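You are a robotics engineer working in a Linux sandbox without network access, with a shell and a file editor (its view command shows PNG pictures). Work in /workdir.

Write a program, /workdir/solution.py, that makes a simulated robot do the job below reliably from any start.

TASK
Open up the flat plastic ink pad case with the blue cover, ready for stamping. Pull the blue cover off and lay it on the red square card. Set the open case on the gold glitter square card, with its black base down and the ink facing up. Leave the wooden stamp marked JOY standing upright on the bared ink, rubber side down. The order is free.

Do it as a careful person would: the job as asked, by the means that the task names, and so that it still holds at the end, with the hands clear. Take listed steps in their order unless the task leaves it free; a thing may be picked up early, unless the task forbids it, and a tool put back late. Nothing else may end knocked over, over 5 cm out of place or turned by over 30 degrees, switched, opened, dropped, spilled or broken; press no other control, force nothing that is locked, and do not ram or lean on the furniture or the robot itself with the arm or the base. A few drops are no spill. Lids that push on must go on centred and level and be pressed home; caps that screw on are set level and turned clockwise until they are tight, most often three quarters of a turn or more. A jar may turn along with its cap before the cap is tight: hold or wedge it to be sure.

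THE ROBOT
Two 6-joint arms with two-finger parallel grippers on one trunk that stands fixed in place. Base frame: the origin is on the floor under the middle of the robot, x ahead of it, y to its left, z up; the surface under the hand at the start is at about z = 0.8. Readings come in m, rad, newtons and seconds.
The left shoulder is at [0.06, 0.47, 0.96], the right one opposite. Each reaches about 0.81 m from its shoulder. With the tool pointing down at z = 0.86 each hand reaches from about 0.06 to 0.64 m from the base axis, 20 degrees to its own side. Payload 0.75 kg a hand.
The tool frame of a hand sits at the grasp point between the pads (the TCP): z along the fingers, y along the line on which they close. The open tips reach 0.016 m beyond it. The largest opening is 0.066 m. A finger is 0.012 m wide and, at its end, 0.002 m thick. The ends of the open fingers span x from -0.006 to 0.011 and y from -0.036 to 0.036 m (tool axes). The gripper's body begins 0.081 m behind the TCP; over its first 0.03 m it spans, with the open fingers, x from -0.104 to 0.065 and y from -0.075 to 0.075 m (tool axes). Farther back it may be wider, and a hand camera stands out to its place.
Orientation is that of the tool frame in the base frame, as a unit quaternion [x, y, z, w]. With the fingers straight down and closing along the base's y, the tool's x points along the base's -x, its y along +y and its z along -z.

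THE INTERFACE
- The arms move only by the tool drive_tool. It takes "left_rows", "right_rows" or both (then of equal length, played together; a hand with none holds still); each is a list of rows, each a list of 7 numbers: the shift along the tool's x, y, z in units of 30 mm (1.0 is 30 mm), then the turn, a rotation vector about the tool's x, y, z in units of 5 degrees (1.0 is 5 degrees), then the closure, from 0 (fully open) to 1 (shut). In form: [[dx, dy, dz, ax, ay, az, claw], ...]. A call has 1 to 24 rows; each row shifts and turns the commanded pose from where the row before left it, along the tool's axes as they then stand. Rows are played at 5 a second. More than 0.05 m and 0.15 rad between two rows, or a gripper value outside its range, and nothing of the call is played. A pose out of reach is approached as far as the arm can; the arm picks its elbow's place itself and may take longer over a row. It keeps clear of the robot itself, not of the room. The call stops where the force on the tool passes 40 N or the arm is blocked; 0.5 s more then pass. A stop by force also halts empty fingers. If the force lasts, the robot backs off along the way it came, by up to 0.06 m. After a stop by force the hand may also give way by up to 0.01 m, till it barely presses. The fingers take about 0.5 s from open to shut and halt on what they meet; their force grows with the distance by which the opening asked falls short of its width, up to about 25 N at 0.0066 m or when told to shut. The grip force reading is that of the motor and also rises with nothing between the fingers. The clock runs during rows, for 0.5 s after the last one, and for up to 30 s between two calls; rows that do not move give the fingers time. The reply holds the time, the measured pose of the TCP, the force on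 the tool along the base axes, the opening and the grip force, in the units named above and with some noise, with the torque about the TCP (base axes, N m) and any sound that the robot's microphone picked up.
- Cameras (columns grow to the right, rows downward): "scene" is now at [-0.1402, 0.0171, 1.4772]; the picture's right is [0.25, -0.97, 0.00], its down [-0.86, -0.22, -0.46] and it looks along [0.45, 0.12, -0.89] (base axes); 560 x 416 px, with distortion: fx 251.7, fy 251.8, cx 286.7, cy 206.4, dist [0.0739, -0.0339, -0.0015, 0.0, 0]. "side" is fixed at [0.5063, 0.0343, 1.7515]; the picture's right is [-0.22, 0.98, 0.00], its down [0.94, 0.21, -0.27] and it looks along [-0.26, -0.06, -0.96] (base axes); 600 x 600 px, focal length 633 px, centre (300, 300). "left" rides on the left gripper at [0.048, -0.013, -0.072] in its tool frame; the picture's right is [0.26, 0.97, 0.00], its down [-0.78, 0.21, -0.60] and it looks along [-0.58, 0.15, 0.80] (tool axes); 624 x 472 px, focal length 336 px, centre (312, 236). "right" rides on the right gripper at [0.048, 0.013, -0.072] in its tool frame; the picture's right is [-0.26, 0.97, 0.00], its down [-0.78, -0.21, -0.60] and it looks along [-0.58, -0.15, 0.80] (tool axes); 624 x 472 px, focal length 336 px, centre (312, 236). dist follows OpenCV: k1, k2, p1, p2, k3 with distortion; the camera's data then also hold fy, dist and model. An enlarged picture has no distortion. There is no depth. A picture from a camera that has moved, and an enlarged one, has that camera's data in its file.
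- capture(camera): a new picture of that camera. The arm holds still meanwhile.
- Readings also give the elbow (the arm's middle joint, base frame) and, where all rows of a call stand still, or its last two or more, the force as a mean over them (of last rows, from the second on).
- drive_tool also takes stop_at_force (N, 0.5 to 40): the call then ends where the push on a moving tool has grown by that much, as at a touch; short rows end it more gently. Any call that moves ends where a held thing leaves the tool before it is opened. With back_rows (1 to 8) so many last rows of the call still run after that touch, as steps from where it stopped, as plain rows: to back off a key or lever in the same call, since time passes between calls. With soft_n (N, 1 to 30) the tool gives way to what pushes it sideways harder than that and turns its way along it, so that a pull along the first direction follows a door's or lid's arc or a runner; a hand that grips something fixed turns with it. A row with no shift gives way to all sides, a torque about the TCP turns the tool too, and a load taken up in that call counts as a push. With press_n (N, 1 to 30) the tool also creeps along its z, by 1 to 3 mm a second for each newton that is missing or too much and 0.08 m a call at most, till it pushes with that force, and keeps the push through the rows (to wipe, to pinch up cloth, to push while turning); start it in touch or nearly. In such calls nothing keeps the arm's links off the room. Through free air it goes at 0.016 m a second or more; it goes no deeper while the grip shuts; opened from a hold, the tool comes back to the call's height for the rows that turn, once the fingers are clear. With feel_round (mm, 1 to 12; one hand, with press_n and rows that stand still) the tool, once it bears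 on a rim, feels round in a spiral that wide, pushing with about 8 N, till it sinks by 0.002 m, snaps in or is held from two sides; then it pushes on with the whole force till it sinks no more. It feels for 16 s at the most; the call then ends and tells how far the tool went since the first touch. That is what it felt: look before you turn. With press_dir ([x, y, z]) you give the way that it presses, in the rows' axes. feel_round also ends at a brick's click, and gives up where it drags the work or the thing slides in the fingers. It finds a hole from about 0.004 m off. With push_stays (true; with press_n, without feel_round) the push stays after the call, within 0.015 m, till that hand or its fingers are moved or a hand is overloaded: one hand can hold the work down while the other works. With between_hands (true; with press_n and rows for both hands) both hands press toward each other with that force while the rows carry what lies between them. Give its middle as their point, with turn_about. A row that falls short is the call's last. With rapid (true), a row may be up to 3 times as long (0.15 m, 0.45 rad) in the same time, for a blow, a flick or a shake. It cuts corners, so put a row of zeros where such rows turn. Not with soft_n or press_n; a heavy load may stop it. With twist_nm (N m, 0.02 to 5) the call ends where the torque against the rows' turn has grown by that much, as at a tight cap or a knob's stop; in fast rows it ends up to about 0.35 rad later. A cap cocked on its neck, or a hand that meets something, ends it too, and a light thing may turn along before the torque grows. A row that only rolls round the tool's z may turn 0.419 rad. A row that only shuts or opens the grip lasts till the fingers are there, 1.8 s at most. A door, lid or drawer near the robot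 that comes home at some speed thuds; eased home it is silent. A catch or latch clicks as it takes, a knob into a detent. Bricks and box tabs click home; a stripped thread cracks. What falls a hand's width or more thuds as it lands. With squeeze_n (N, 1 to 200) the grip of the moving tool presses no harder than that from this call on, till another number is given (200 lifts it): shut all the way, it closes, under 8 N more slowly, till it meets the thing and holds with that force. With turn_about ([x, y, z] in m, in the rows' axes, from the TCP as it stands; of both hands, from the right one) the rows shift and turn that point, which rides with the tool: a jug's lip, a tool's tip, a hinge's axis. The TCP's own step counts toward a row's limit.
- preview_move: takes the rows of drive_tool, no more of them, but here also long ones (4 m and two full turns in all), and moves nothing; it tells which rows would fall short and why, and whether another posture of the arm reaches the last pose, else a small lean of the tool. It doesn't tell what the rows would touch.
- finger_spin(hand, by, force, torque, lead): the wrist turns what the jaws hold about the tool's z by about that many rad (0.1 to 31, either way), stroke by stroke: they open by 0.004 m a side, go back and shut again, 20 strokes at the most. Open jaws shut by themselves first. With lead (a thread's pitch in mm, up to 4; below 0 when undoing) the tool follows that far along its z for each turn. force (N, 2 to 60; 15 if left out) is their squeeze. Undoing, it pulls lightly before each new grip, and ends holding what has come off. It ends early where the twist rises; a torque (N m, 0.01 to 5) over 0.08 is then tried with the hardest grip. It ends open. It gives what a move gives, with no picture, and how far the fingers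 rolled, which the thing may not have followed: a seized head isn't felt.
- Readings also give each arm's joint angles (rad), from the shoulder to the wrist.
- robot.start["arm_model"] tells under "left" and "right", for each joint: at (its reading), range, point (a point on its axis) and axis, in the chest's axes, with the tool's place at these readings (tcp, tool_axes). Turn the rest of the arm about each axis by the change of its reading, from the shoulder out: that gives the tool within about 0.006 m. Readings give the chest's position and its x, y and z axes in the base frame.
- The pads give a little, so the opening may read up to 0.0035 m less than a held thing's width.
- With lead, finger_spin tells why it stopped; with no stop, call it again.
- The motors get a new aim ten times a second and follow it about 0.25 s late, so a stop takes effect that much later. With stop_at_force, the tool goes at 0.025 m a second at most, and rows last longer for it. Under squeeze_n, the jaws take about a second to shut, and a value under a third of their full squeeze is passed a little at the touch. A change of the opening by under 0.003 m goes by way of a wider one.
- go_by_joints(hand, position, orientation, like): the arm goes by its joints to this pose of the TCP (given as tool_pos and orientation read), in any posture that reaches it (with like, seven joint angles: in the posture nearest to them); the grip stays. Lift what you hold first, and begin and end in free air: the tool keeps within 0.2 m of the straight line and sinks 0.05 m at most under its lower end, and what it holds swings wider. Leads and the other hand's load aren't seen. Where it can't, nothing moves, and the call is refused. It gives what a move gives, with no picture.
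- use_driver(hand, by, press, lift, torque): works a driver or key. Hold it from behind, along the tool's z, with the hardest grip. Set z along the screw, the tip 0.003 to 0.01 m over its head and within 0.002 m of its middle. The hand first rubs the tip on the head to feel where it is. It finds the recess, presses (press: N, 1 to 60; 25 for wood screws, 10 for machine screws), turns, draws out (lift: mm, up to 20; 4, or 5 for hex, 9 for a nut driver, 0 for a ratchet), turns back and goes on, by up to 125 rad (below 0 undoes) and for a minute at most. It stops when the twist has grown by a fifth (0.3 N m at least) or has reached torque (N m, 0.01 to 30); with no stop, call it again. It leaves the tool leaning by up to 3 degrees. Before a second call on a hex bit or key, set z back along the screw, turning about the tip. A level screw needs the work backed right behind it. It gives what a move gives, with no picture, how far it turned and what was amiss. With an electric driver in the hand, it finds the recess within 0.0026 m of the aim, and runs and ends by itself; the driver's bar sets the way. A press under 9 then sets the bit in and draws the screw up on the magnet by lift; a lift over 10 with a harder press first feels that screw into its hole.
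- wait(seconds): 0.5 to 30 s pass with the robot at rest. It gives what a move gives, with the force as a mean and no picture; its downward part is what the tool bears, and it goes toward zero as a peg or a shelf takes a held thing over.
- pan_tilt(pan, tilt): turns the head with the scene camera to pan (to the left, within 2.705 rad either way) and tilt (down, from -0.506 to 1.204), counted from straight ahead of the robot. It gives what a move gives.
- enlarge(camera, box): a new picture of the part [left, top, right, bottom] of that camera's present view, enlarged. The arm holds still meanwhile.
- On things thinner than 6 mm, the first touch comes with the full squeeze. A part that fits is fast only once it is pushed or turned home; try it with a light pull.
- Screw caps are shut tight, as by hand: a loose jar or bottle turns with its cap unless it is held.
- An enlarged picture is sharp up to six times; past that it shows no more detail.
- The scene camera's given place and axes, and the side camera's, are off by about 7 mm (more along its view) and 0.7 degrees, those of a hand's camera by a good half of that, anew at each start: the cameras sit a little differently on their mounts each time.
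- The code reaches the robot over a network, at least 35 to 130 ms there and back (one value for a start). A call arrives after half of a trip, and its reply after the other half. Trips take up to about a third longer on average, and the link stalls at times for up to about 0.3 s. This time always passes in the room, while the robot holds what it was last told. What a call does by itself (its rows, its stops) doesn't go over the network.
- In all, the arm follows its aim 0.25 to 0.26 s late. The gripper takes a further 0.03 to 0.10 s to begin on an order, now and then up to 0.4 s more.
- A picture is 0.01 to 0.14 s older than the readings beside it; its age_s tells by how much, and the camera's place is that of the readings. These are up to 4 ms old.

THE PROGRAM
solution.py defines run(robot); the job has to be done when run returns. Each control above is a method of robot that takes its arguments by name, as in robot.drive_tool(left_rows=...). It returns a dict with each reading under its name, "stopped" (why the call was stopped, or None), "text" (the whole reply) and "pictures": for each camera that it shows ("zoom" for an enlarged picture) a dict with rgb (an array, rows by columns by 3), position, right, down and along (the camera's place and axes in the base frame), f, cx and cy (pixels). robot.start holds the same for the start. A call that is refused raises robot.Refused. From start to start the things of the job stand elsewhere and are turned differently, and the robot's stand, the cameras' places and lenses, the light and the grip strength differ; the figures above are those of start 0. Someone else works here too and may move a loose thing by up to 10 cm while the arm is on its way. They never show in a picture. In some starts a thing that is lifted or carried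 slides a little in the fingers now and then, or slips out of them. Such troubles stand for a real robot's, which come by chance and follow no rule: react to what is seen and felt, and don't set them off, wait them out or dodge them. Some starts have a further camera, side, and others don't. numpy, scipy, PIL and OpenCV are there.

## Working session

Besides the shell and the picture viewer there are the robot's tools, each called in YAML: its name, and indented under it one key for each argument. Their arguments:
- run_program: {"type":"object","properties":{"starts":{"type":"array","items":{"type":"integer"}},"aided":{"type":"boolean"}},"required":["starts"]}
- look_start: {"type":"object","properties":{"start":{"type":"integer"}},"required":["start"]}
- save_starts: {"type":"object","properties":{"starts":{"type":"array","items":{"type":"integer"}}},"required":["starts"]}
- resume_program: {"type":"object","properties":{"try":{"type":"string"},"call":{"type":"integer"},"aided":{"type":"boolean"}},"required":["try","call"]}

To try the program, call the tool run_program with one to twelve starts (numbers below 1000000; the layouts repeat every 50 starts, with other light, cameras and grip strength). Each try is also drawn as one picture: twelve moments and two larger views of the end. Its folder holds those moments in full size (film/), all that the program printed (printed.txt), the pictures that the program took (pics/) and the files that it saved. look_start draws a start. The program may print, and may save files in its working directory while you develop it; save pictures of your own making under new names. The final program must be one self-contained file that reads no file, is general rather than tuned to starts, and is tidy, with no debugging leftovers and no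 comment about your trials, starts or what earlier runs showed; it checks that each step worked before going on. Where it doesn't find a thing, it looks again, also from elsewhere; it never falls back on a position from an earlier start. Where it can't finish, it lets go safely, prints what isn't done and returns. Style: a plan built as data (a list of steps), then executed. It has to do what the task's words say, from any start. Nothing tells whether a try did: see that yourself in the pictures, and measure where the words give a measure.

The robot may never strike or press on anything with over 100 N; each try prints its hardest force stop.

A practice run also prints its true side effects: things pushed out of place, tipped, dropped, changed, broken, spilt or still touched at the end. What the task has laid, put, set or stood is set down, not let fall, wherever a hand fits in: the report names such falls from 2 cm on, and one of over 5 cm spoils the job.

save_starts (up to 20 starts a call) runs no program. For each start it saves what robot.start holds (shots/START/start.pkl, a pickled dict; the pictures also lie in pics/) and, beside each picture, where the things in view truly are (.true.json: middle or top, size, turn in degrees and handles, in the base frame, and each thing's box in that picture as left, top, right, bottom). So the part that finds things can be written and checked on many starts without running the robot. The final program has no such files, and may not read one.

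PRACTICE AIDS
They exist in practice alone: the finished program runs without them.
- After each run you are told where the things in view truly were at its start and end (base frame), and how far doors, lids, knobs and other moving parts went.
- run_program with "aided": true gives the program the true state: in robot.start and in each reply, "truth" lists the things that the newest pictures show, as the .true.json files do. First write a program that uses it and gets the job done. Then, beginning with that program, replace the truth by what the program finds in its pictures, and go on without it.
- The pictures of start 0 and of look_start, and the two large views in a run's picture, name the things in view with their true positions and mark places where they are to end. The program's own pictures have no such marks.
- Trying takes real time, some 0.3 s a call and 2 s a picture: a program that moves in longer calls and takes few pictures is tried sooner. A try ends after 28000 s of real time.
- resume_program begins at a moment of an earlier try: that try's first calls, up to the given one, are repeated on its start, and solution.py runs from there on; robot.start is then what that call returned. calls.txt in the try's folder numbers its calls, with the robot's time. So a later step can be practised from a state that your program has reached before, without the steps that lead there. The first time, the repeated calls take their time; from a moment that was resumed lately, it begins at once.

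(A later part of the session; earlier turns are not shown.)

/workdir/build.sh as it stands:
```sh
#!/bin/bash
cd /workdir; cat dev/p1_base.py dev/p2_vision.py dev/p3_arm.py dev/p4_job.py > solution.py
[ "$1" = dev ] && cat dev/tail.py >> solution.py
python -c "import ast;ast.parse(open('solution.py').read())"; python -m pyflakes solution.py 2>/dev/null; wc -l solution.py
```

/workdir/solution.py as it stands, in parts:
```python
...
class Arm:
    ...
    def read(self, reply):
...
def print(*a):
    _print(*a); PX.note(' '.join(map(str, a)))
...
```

```bash
cd /workdir; cat dev/tail.py | head -60; grep -n "left the tool" -B12 runs/046_start334/trace.txt | cut -c1-170 | head -150
```

```text
# ---- development wrapper
import pickle, traceback, time
np.set_printoptions(precision=1, suppress=True, linewidth=200)
TN = {'closed case': 'blue ink pad', 'open case': 'blue ink pad', 'blue cover': 'blue ink pad lid', 'JOY stamp': 'joy stamp', 'stamp on its side': 'joy stamp', 'stamp on its back': 'joy stamp', 'red card': 'red square card', 'gold card': 'gold glitter card'}
class Proxy:
    def __init__(s, robot):
        s._r = robot; s.start = robot.start; s.Refused = robot.Refused; s.truth = {}; s.n = 0; s.log = []; s.last = robot.start; s.f = open('trace.txt', 'w')
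        for t in robot.start.get('truth', []): s.truth[t['name']] = t
    def __getattr__(s, name):
        def call(**kw):
            r = getattr(s._r, name)(**kw); s.n += 1
            for t in r.get('truth', []): s.truth[t['name']] = t
            if name == 'drive_tool':
                h = 'left' if 'left_rows' in kw else 'right'; s.last = r
                s.note('  %s %2d rows -> %s op %.1f F %s | other z %.1f op %.1f %s' % (h[0], len(kw[h + '_rows']), np.array(r[h + '_tool_pos']) * 1000, r[h + '_opening'] * 1000, np.array(r[h + '_contact_force']),
                       r[('left' if h == 'right' else 'right') + '_tool_pos'][2] * 1000, r[('left' if h == 'right' else 'right') + '_opening'] * 1000, r['text'] if r['stopped'] or 'sound' in r['text'] or 'short' in r['text'] else ''))
            return r
        return call
    def note(s, text):
        s.f.write('%3d %s\n' % (s.n, text)); s.f.flush()
PX = None
def fmt(p): return 'None' if p is None else '%s yaw %.1f tilt %s' % (p.p * 1000, p.yaw / DEG, p.R[:2, 2] / DEG)
def tr(name):
    t = PX.truth.get(TN[name]); return t and '%s y%d t%d' % (np.round(np.array(t['centre']) * 1000).astype(int).tolist(), t['yaw'], t['tilt'])
def pack(v): return (np.uint8(v.rgb), v.camera.p, v.camera.R, v.f, v.centre)
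_sight, _overview, _run, _print, _picture = Bench.sight, overview, run, print, Bench.picture
def print(*a):
    _print(*a); PX.note(' '.join(map(str, a)))
def picture(self, cam):
    self.lastview = _picture(self, cam); return self.lastview
def sight(self, arm, thing, guess, *a, **k):
    p = None
    try:
        p = _sight(self, arm, thing, guess, *a, **k); return p
    finally:
        v = arm.corrected(self.lastview); h = arm.load and arm.tool @ arm.held
        PX.log.append(('hand', PX.n, pack(v), thing.name, (guess.p, guess.R), (a, k, arm.load and (arm.load.name, h.p, h.R)), p and (p.p, p.R), dict(PX.truth)))
        PX.note('SEE %s %s %s | off %s | true %s' % (arm.side[0], thing.name, fmt(p), p and (p.p - guess.p) * 1000, tr(thing.name)))
Bench.sight, Bench.picture = sight, picture
_learn = Arm.learn_lead
def learn(self, way):
    want = self.forward(way[-1])[0].p; going = way[-1] - way[-2]
    extra = np.where(going > 0, self.lead[1] - LEAD[1], self.lead[0] - LEAD[0])
    raw = self.forward(self.q - extra)[0].p
    PX.log.append(('lead', PX.n, self.side, self.reading.p - want, raw - want, want - self.forward(way[-2])[0].p, self.lead.copy()))
    _learn(self, way)
Arm.learn_lead = learn
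def overview(views, *a):
    s = _overview(views, *a)
    PX.log.append(('head', PX.n, [(pack(v), m, h) for v, m, h in views], {t.name: (p.p, p.R) for t, p in s.items()}, dict(PX.truth)))
    for t, p in s.items(): PX.note('HEAD %s %s | true %s' % (t.name, fmt(p), tr(t.name)))
    return s
def run(robot):
    global PX
    PX = Proxy(robot)
    if robot.start['t'] > 1:
        for h in ('left', 'right'):
            try: robot.go_by_joints(hand=h, position=list(robot.start[h + '_tool_pos']), orientation=list(robot.start[h + '_orientation']), like=list(robot.start[h + '_joint angles']))
88-right_tool_pos: [0.4096, 0.0497, 0.8391]
89-right_orientation: [0.662, 0.704, 0.178, -0.186]
90-right_contact_force: [-12.6, -17.8, 2.7]
91-right_moment: [-0.2, 0.33, 0.2]
92-right_opening: 0.0166
93-right_gripper_force: 0.1
94-right_joint angles: [0.869, 0.862, 0.0, 1.04, 0.452, 0.894, 2.154]
95-right_elbow: [0.2317, -0.2658, 1.1099]
96-right joints allow a turn about the tool's z of: [0.873, -5.236]
97-chest position: [-0.0001, -0.0, 0.9599]
98-chest axes: [[1.0, 0.0, 0.0], [0.0, 1.0, 0.0], [0.0, 0.0, 1.0]]
99-head pan, tilt: [0.002, 0.901]
100:stopped in row 3 (right hand): the held thing left the tool; the commanded pose is now the measured one
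101: 81 Trouble: stopped in row 3 (right hand): the held thing left the tool; the commanded pose is now the measured one; the open case has left the right hand
--
132-right_tool_pos: [0.4136, 0.0626, 0.8418]
133-right_orientation: [0.69, 0.674, 0.193, -0.181]
134-right_contact_force: [-1.1, -0.7, 0.5]
135-right_moment: [-0.18, 0.05, 0.05]
136-right_opening: 0.0133
137-right_gripper_force: 0.0
138-right_joint angles: [0.89, 0.878, 0.0, 1.004, 0.412, 0.859, 2.274]
139-right_elbow: [0.2289, -0.261, 1.1061]
140-right joints allow a turn about the tool's z of: [0.698, -5.236]
141-chest position: [-0.0001, -0.0, 0.9599]
142-chest axes: [[1.0, 0.0, 0.0], [0.0, 1.0, 0.0], [0.0, 0.0, 1.0]]
143-head pan, tilt: [0.002, 0.901]
144:stopped in row 4 (right hand): the held thing left the tool; the commanded pose is now the measured one
145:102 Trouble: stopped in row 4 (right hand): the held thing left the tool; the commanded pose is now the measured one; the open case has left the right hand
--
177-right_tool_pos: [0.3539, 0.0225, 0.845]
178-right_orientation: [0.527, 0.808, 0.14, -0.225]
179-right_contact_force: [-9.7, -12.9, 1.3]
180-right_moment: [-0.13, 0.32, 0.21]
181-right_opening: 0.0103
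182-right_gripper_force: 0.2
183-right_joint angles: [0.871, 0.754, 0.0, 1.234, 0.586, 0.995, 1.738]
184-right_elbow: [0.2198, -0.2798, 1.138]
185-right joints allow a turn about the tool's z of: [1.222, -4.712]
186-chest position: [-0.0001, -0.0, 0.9599]
187-chest axes: [[1.0, 0.0, 0.0], [0.0, 1.0, 0.0], [0.0, 0.0, 1.0]]
188-head pan, tilt: [0.002, 0.901]
189:stopped in row 9 (right hand): the held thing left the tool; the commanded pose is now the measured one
190:124 Trouble: stopped in row 9 (right hand): the held thing left the tool; the commanded pose is now the measured one; the open case has left the right hand
--
223-right_tool_pos: [0.3185, 0.0113, 0.8459]
224-right_orientation: [0.404, 0.874, 0.12, -0.242]
225-right_contact_force: [8.2, 8.9, 0.5]
226-right_moment: [-0.25, 0.19, 0.29]
227-right_opening: 0.0065
228-right_gripper_force: 0.0
229-right_joint angles: [0.892, 0.726, 0.0, 1.285, 0.611, 1.089, 1.478]
230-right_elbow: [0.2131, -0.28, 1.1452]
231-right joints allow a turn about the tool's z of: [1.571, -4.538]
232-chest position: [-0.0001, -0.0, 0.9599]
233-chest axes: [[1.0, 0.0, 0.0], [0.0, 1.0, 0.0], [0.0, 0.0, 1.0]]
234-head pan, tilt: [0.002, 0.901]
235:stopped in row 7 (right hand): the held thing left the tool; the commanded pose is now the measured one
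236:147 Trouble: stopped in row 7 (right hand): the held thing left the tool; the commanded pose is now the measured one; the open case has left the right hand
--
275-right_tool_pos: [0.3628, -0.0501, 0.8236]
276-right_orientation: [0.41, 0.872, 0.113, -0.242]
277-right_contact_force: [0.1, 0.0, 0.4]
278-right_moment: [0.08, 0.05, -0.01]
279-right_opening: 0.041
280-right_gripper_force: 13.8
281-right_joint angles: [0.747, 0.723, 0.0, 1.375, 0.616, 1.1, 1.323]
282-right_elbow: [0.2381, -0.3049, 1.1461]
283-right joints allow a turn about the tool's z of: [1.745, -4.363]
284-chest position: [-0.0001, -0.0, 0.9599]
285-chest axes: [[1.0, 0.0, 0.0], [0.0, 1.0, 0.0], [0.0, 0.0, 1.0]]
286-head pan, tilt: [0.002, 0.901]
287:stopped in row 2 (right hand): the held thing left the tool; the commanded pose is now the measured one
288:176 Trouble: stopped in row 2 (right hand): the held thing left the tool; the commanded pose is now the measured one; the open case has left the right hand
```

View /workdir/runs/046_start334/film.png

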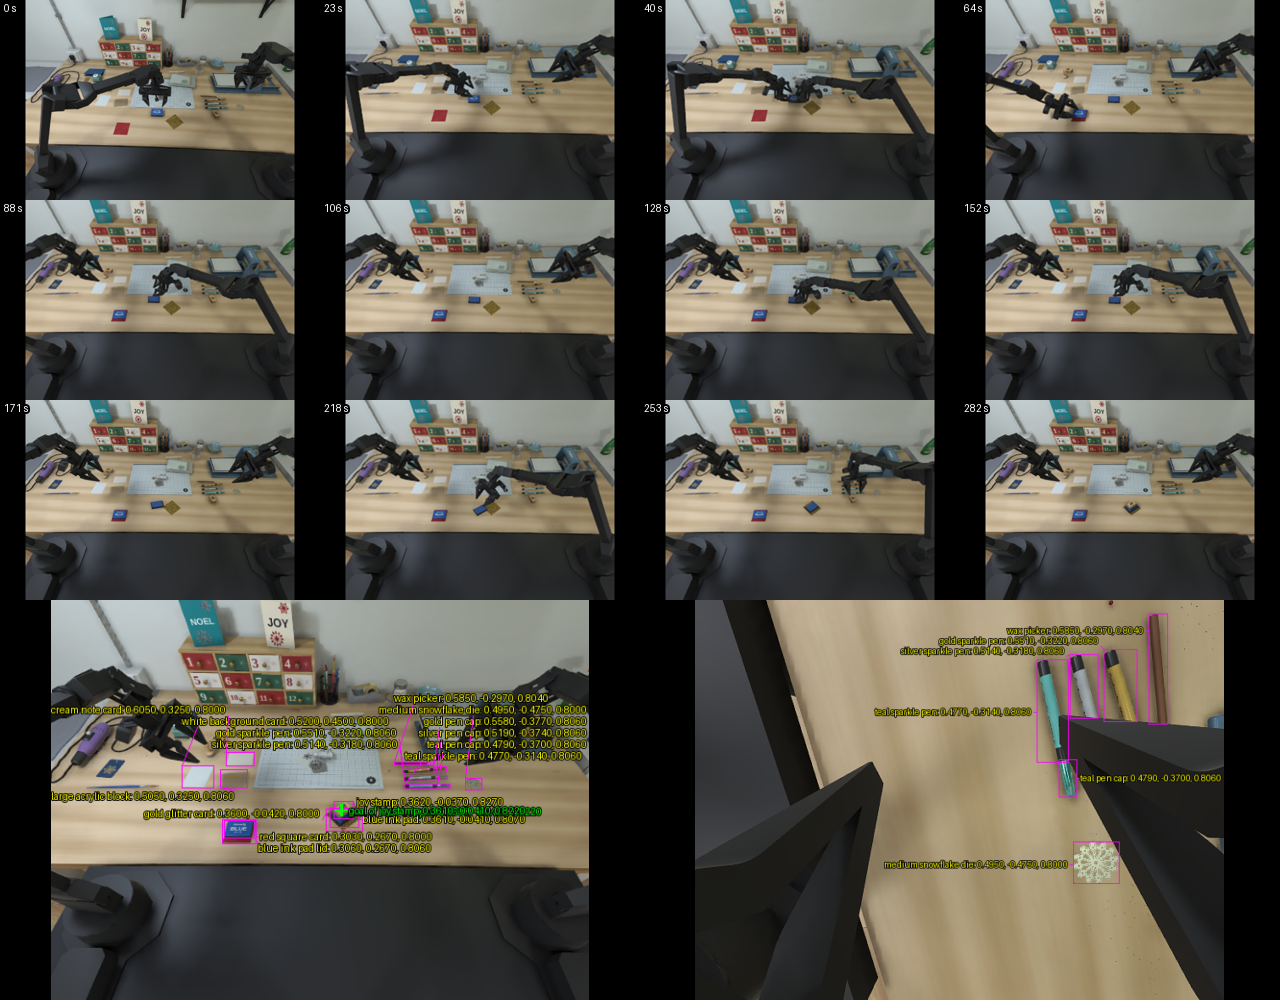

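```bash
cd /workdir; grep -E "^ *[0-9]+ " runs/046_start334/trace.txt | awk '$1>=66 && $1<=178' | grep -v HEAD | cut -c1-165
```

```text
 67 Step: set the open case on the gold card
 68   r 17 rows -> [422.1  61.9 882. ] op 65.7 F [-19.2 -21.7  -1.3] | other z 1029.3 op 66.1 
 69 SEE r open case [419.4  73.4 794. ] yaw 88.7 tilt [-0.5 -0.2] | off [-1.5  0.2 -6. ] | true [421, 72, 807] y-91 t0
 70   r  5 rows -> [420.6  64.2 834.1] op 65.7 F [5.3 4.6 5.7] | other z 1029.3 op 66.1 
 71   r  1 rows -> [418.9  62.9 829.4] op 65.7 F [5.9 5.8 4.8] | other z 1029.2 op 66.1 
 72 SEE r open case [417.9  73.5 794.9] yaw 89.8 tilt [-0.1  0.2] | off [-0.7  0.4  0.8] | true [421, 72, 807] y-91 t0
 73   r  2 rows -> [418.8  62.4 811.5] op 65.9 F [6.7 5.4 8.1] | other z 1029.2 op 66.1 
 74   r  1 rows -> [419.   62.5 811.5] op 66.1 F [ 0.4 -4.8 11.9] | other z 1029.2 op 66.1 
 75   r  1 rows -> [419.   62.5 811.5] op 66.1 F [-1.9 -6.9 12.2] | other z 1029.1 op 66.1 
 76   r  1 rows -> [419.1  62.6 811.5] op 65.9 F [-1.1 -0.1  1.2] | other z 1029.1 op 66.1 
 77 SEE r open case [417.6  74.  795.3] yaw 90.0 tilt [ 0.2 -0.1] | off [-0.3  0.3  0.4] | true [421, 72, 807] y-91 t0
 78   r  3 rows -> [419.2  62.3 811.4] op 51.1 F [-5.2 -4.5  0.6] | other z 1029.0 op 66.1 
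 79   r  4 rows -> [418.3  60.  836.5] op 52.0 F [ -3.4  -3.2 -10.2] | other z 1029.0 op 66.1 
 80 SEE r open case [417.7  71.2 819.1] yaw 89.6 tilt [-0.1  1.3] | off [ 1.3 -0.2 -1.1] | true [421, 70, 825] y-91 t4
 81   r 11 rows -> [409.6  49.7 839.1] op 16.6 F [-12.6 -17.8   2.7] | other z 1029.0 op 66.1 t: 98.5
 81 Trouble: stopped in row 3 (right hand): the held thing left the tool; the commanded pose is now the measured one; the open case has left the right hand
 82   r  1 rows -> [410.8  52.1 840.1] op 0.0 F [1.6 1.4 0.1] | other z 1029.1 op 66.1 
 83   r  3 rows -> [410.8  52.3 840.2] op 66.1 F [-2.2 -2.9 -0.5] | other z 1029.1 op 66.1 
 84   r  5 rows -> [412.   31.5 904.6] op 66.1 F [16.5 19.8 -2.4] | other z 1029.1 op 66.1 
 85   r 13 rows -> [ 385.9 -327.1 1030.9] op 66.1 F [ 4.8  2.3 -5.9] | other z 1029.1 op 66.1 
 90 Step: set the open case on the gold card
 91   r 17 rows -> [413.5  58.2 881.6] op 66.1 F [-16.8 -20.1  -1.4] | other z 1029.1 op 66.1 
 92 SEE r open case [414.4  69.8 794.3] yaw 88.8 tilt [-0.3 -0. ] | off [-0.3  0.3 -5.7] | true [417, 69, 807] y-92 t0
 93   r  4 rows -> [413.9  62.3 832.9] op 66.1 F [4.5 4.4 5.5] | other z 1029.1 op 66.1 
 94   r  1 rows -> [413.3  62.1 830.8] op 66.1 F [4.8 4.8 5.7] | other z 1029.1 op 66.1 
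 95 SEE r open case [413.5  70.2 795.2] yaw 88.2 tilt [0.1 0.1] | off [-0.6  0.5  0.9] | true [417, 69, 807] y-92 t0
 96   r  2 rows -> [413.   62.  811.3] op 66.1 F [3.1 2.5 7.7] | other z 1029.1 op 66.1 
 97   r  1 rows -> [413.1  62.  811.2] op 66.1 F [-2.6 -5.1  9.7] | other z 1029.1 op 66.1 
 98   r  1 rows -> [413.2  62.2 811.2] op 66.1 F [-3.2 -5.6 12.8] | other z 1029.1 op 66.1 
 99   r  1 rows -> [413.2  62.3 811.2] op 66.1 F [-12.  -16.4   2.7] | other z 1029.1 op 66.1 
100 SEE r open case [413.6  70.3 795.1] yaw 88.3 tilt [ 0.1 -0. ] | off [ 0.   0.  -0.1] | true [417, 69, 807] y-92 t0
101   r  3 rows -> [413.   62.9 811.6] op 51.1 F [-7.1 -8.1  1.9] | other z 1029.1 op 66.1 
102   r  4 rows -> [413.6  62.6 841.8] op 13.3 F [-1.1 -0.7  0.5] | other z 1029.1 op 66.1 t: 129.9
102 Trouble: stopped in row 4 (right hand): the held thing left the tool; the commanded pose is now the measured one; the open case has left the right hand
103   r  1 rows -> [412.5  61.9 840.5] op 0.0 F [13.1 16.  -1.9] | other z 1029.1 op 66.1 
104   r  3 rows -> [412.   61.9 840.1] op 65.9 F [0.8 0.5 0.3] | other z 1029.1 op 66.1 
105   r  5 rows -> [408.7  37.3 900.7] op 65.9 F [16.4 20.7 -2.1] | other z 1029.1 op 66.1 
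106   r 13 rows -> [ 384.6 -331.5 1030.6] op 65.9 F [-1.5  1.2 -8.8] | other z 1029.0 op 66.1 
111 Step: set the open case on the gold card
112   r 17 rows -> [412.4  57.7 892.8] op 65.9 F [-16.4 -20.   -1.3] | other z 1029.0 op 66.1 
113 SEE r open case [412.3  68.2 794.2] yaw 87.0 tilt [ 0.  -0.1] | off [ 0.4  0.5 -5.8] | true [415, 67, 807] y-92 t0
114   r  5 rows -> [409.2  58.6 832. ] op 65.9 F [4.3 3.9 5.9] | other z 1029.0 op 66.1 
115 SEE r open case [411.6  68.  794.9] yaw 87.6 tilt [-0.1  0.1] | off [-0.6 -0.1  0.7] | true [415, 67, 807] y-92 t0
116   r  2 rows -> [409.6  58.1 811.3] op 65.7 F [-0.7  0.1  8. ] | other z 1029.0 op 66.1 
117   r  1 rows -> [409.8  58.2 811.3] op 66.1 F [-3.7 -5.9  9.5] | other z 1029.0 op 66.1 
118   r  1 rows -> [410.   58.3 811.2] op 66.1 F [-18.  -24.1  13.4] | other z 1029.0 op 66.1 
119   r  1 rows -> [409.9  58.4 811.3] op 66.1 F [-7.8 -8.2 -1.7] | other z 1029.0 op 66.1 
120 SEE r open case [411.3  68.4 795.2] yaw 87.8 tilt [ 0.2 -0.1] | off [-0.3  0.3  0.2] | true [415, 67, 807] y-92 t0
121   r  3 rows -> [410.1  58.6 811.8] op 51.1 F [-7.7 -9.7  0.1] | other z 1029.0 op 66.1 
122   r  4 rows -> [409.7  58.2 843.3] op 51.1 F [-2.  -3.  -8.4] | other z 1029.0 op 66.1 
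123 SEE r open case [409.4  68.1 823.5] yaw 87.5 tilt [0.4 1.3] | off [-1.5  0.3 -3.1] | true [413, 67, 835] y-93 t1
124   r 11 rows -> [353.9  22.5 845. ] op 10.3 F [ -9.7 -12.9   1.3] | other z 1029.0 op 66.1 t: 162.7
124 Trouble: stopped in row 9 (right hand): the held thing left the tool; the commanded pose is now the measured one; the open case has left the right hand
125   r  1 rows -> [354.8  24.1 845.1] op 0.0 F [ 0.3 -1.9  0.6] | other z 1029.0 op 66.1 
126   r  3 rows -> [354.7  24.8 845.6] op 65.7 F [-3.9 -4.3 -1.2] | other z 1029.0 op 66.1 
127   r  5 rows -> [362.5   7.6 913.6] op 65.7 F [-2.3 -2.1 -8.7] | other z 1029.0 op 66.1 
128   r 12 rows -> [ 385.1 -330.3 1030. ] op 65.7 F [-1.4  0.9 -9.1] | other z 1029.0 op 66.1 
133 Step: set the open case on the gold card
134   r 16 rows -> [380.   42.6 885.3] op 65.7 F [-14.9 -18.2  -0.3] | other z 1029.0 op 66.1 
135 SEE r open case [376.5  49.4 793.8] yaw 102.3 tilt [-0.5  0.4] | off [-0.1 -1.9 -6.2] | true [380, 49, 807] y-78 t0
136   r  5 rows -> [377.2  40.4 830.8] op 65.7 F [3.8 3.5 4.4] | other z 1029.0 op 66.1 
137 SEE r open case [375.9  50.1 794.5] yaw 102.4 tilt [ 0.2 -0.3] | off [0.1 0.  0.7] | true [380, 49, 807] y-78 t0
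138   r  2 rows -> [378.7  44.9 811.4] op 65.9 F [-12.7 -19.4   5.5] | other z 1029.0 op 66.1 
139   r  1 rows -> [377.5  44.5 811.2] op 65.2 F [11.1 13.5 -1.1] | other z 1029.0 op 66.1 
140   r  1 rows -> [377.6  44.3 811.2] op 66.1 F [13.7 13.3  1.7] | other z 1029.0 op 66.1 
141   r  1 rows -> [377.7  44.3 811.2] op 66.1 F [ -6.4 -11.   10.6] | other z 1029.0 op 66.1 
142   r  1 rows -> [377.   46.  812.1] op 65.7 F [-11.2 -13.8   2.4] | other z 1029.0 op 66.1 
143 SEE r open case [376.   50.1 795. ] yaw 102.5 tilt [-0.1  0.1] | off [-0.   0.1  0.5] | true [380, 49, 807] y-78 t0
144   r  3 rows -> [376.6  46.5 812.9] op 51.1 F [ -9.9 -12.    1.9] | other z 1029.0 op 66.1 
145   r  4 rows -> [376.1  46.  840. ] op 51.1 F [-3.1 -3.1 -9. ] | other z 1029.0 op 66.1 
146 SEE r open case [374.5  48.9 822.5] yaw 102.5 tilt [0.6 1.1] | off [-0.9 -0.5  0.5] | true [378, 48, 835] y-78 t1
147   r  7 rows -> [318.5  11.3 845.9] op 6.5 F [8.2 8.9 0.5] | other z 1029.0 op 66.1 t: 196.0
147 Trouble: stopped in row 7 (right hand): the held thing left the tool; the commanded pose is now the measured one; the open case has left the right hand
148   r  1 rows -> [316.7  10.1 845.5] op 0.0 F [ 1.9  2.4 -2.1] | other z 1029.0 op 66.1 
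149   r  3 rows -> [316.4   9.9 845.4] op 65.9 F [ 7.6  8.7 -1.2] | other z 1029.0 op 66.1 
150   r  5 rows -> [323.2  -6.7 913.6] op 65.9 F [-2.8  0.1 -8.3] | other z 1029.0 op 66.1 
151   r 12 rows -> [ 386.5 -329.8 1032. ] op 65.9 F [-0.5  0.6 -9.1] | other z 1029.0 op 66.1 
156 Step: set the open case on the gold card
157   r 16 rows -> [342.3  22.7 885.3] op 65.9 F [-14.2 -17.8  -1.2] | other z 1029.0 op 66.1 
158 SEE r open case [337.2  28.9 793.9] yaw 124.0 tilt [-0.3  0.3] | off [ 0.2 -2.  -6.1] | true [340, 30, 807] y-56 t0
159   r  5 rows -> [340.4  20.6 835.8] op 65.9 F [4.6 4.6 5.5] | other z 1029.0 op 66.1 
160   r  1 rows -> [340.2  20.5 832.3] op 65.9 F [4.1 3.7 5.3] | other z 1029.0 op 66.1 
161   r  1 rows -> [339.6  19.5 826.7] op 65.9 F [-11.5 -13.6   3.7] | other z 1029.0 op 66.1 
162 SEE r open case [336.9  29.1 794.4] yaw 123.8 tilt [ 0.3 -0.3] | off [ 0.1 -0.2  0.5] | true [340, 30, 807] y-56 t0
163   r  2 rows -> [340.1  21.1 810.7] op 66.1 F [ 6.8  5.5 10.2] | other z 1029.0 op 66.1 
164   r  1 rows -> [340.1  21.1 810.7] op 66.1 F [ 0.8 -1.5 10.1] | other z 1029.0 op 66.1 
165   r  1 rows -> [340.1  21.1 810.7] op 66.1 F [-0.3 -2.6 13.6] | other z 1029.0 op 66.1 
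166   r  1 rows -> [340.1  21.1 810.7] op 65.9 F [ 1.5  2.  -0.7] | other z 1029.0 op 66.1 
167 SEE r open case [337.   29.1 794.8] yaw 123.9 tilt [0.2 0.1] | off [-0.   0.1  0.4] | true [340, 30, 807] y-56 t0
168   r  3 rows -> [340.1  21.2 810.7] op 51.1 F [ 0.9  0.8 -0.6] | other z 1029.0 op 66.1 
169   r  4 rows -> [340.1  19.5 842.9] op 51.1 F [-2.7 -3.1 -7.9] | other z 1029.0 op 66.1 
170 SEE r open case [334.6  26.  827. ] yaw 124.2 tilt [-0.1  1.3] | off [-2.4 -1.3  0.1] | true [338, 27, 839] y-56 t1
171   r  2 rows -> [320.6   3.4 843.3] op 51.1 F [13.5 17.6 -6.2] | other z 1029.0 op 66.1 
172 SEE r open case [314.4   9.6 827.4] yaw 130.4 tilt [0.3 0.3] | off [-0.   0.1 -0.1] | true [317, 11, 840] y-49 t0
173 SEE r gold card [358.1 -43.3 794.8] yaw 129.0 tilt [0. 0.] | off [ 1. -5.  0.] | true [360, -42, 800] y-140 t0
174   r  4 rows -> [361.3 -49.8 845.9] op 51.1 F [14.9 14.8 -6. ] | other z 1029.0 op 66.1 
175 SEE r open case [355.1 -43.7 826. ] yaw 129.1 tilt [ 0.6 -0.1] | off [-0.1 -0.3 -4.1] | true [358, -43, 838] y-51 t0
176   r  2 rows -> [362.8 -50.1 823.6] op 41.0 F [0.1 0.  0.4] | other z 1029.0 op 66.1 t: 232.2
176 Trouble: stopped in row 2 (right hand): the held thing left the tool; the commanded pose is now the measured one; the open case has left the right hand
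177   r  1 rows -> [363.1 -50.  823.5] op 41.0 F [ 4.1  1.9 -0.9] | other z 1029.0 op 66.1 
178   r  3 rows -> [363.1 -49.8 823.6] op 66.1 F [ 2.8  2.2 -1.5] | other z 1029.0 op 66.1 
```

```bash
cd /workdir; ./build.sh; awk 'length>120' solution.py | wc -l; grep -n -i -E "truth|pickle|trace|open\(|debug|start [0-9]|trial|run 0|TODO|primed" solution.py; grep -n "print" solution.py; python - <<'E'
import ast,re
src=open('/workdir/solution.py').read()
t=ast.parse(src)
names=[]
for n in ast.walk(t):
    if isinstance(n,(ast.FunctionDef,ast.ClassDef)): names.append(n.name)
for n in t.body:
    if isinstance(n,ast.Assign):
        for x in ast.walk(n.targets[0]):
            if isinstance(x,ast.Name): names.append(x.id)
print([n for n in set(names) if len(re.findall(r'\b'+n+r'\b',src))<2])
print(re.findall(r'\n{4,}',src))
E
grep -n "#" solution.py | cut -c1-170; cp solution.py dev/final_candidate_3.py
```

```text
1144 solution.py
0
1061:    def is_open(self):
1065:        return self.is_open() or CASE in self.seen and self.strain_of_opening(self.where(CASE)) < 1.6
1134:        print(f"Step: {step.name}")
1138:            print(f"Trouble: {trouble}")
1144:    print("Not done: " + "; ".join(missing) if missing else "All done.")
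['__matmul__', 'run']
[]
28:    look: str             # "cover", "ink", "red", "gold", "label", "foam" or "rubber"
29:    size: tuple           # length, width, height
30:    mark: tuple           # a slab: length, width, lower and upper height, corner radius
31:    foot: tuple = None    # a dark slab under the mark, if that has the sharper outline
51:# The stamp once it has fallen over. A quarter roll towards x brings it nearer to standing.
69:# ---------------------------------------------------------------- geometry
134:# ---------------------------------------------------------------- vision
136:# Strokes of the stamp's label in mm from its middle, and their width.
143:# Outline of the fingers in the left hand's camera: four corners each, in tool axes, with y counted
144:# from the jaw's face. The right hand's camera is its mirror image.
233:        # Cover and ink are the same blue, and one patch where the cover has fallen onto the case.
437:# How far a fit may shift (x, y, z) and turn (about x, y, z) from where it begins.
480:        # Seen aslant the two look alike, but on its back the foam lies nearer than the rubber.
495:# ---------------------------------------------------------------- arms
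497:JOINTS = [0, 1, 3, 4, 5, 6]                   # which of the seven readings are joints
500:TIP = np.array([-1.5, 0.0, 16.2]) * MM        # the lowest corner of a leaning finger, in tool axes
501:MOST_LEAN = 37 * DEG                          # any more, and the gripper's body comes near the table
503:# A joint only follows once its command leads it by this much (falling, rising): friction and sag.
533:        self.skew = np.eye(3)             # turns the tool's axes as they are read into the true ones
534:        self.fingers = np.zeros(3)        # how far off its reading the hand's camera sees the tool
535:        self.floor = TABLE                # the height at which this arm last met the table
536:        self.load = self.held = None      # the thing between the fingers, and its pose in tool axes
537:        self.origin = None                # where the load can be put back
659:# ---------------------------------------------------------------- handling
664:    back: float           # how far the fingertips stand back from the thing's middle
665:    height: float         # of the fingertips above the thing's underside
666:    play: float           # by how much that height may be missed
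668:    squeeze: float        # newtons
676:BY_TOUCH = -0.004         # a height that the fingertips never get to: they stop on the table
678:# The holding fingers can't help pinching the cover too, so they squeeze lightly.
686:TOUCH = 13.0              # an upward force, in newtons, that is more than the joints' friction
687:CARRY_HEIGHT = 0.036      # just enough for a load to clear the case even if it slides down in the fingers
688:LOOK_HEIGHT = 0.07        # of the fingertips at a first look
689:OVERSHOOT = 0.065         # a load this far past its target lets the hand's camera see most of the target
705:        self.last = {}                    # where each thing was last seen or put
706:        self.bias = np.zeros(3)           # from the head camera's places to the hands'
708:    # ------------------------------------------------------------ moving
759:            if arm.aim.p[2] > height - 0.003:         # the joints' slack is yet to be taken up
797:            else:                                     # the wrist is at a limit: go by shoulder and elbow alone
817:    # ------------------------------------------------------------ looking
891:    # ------------------------------------------------------------ gripping and placing
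938:        if arm.opening > thing.size[1] + 0.002:       # the fingertips may be dragging on the table
981:        goal, nose = pose @ arm.hold, np.array([arm.load.size[0] / 2, 0, 0])      # a tipped load lands on its nose
1054:    # ------------------------------------------------------------ opening the case
1100:# ---------------------------------------------------------------- the plan
```

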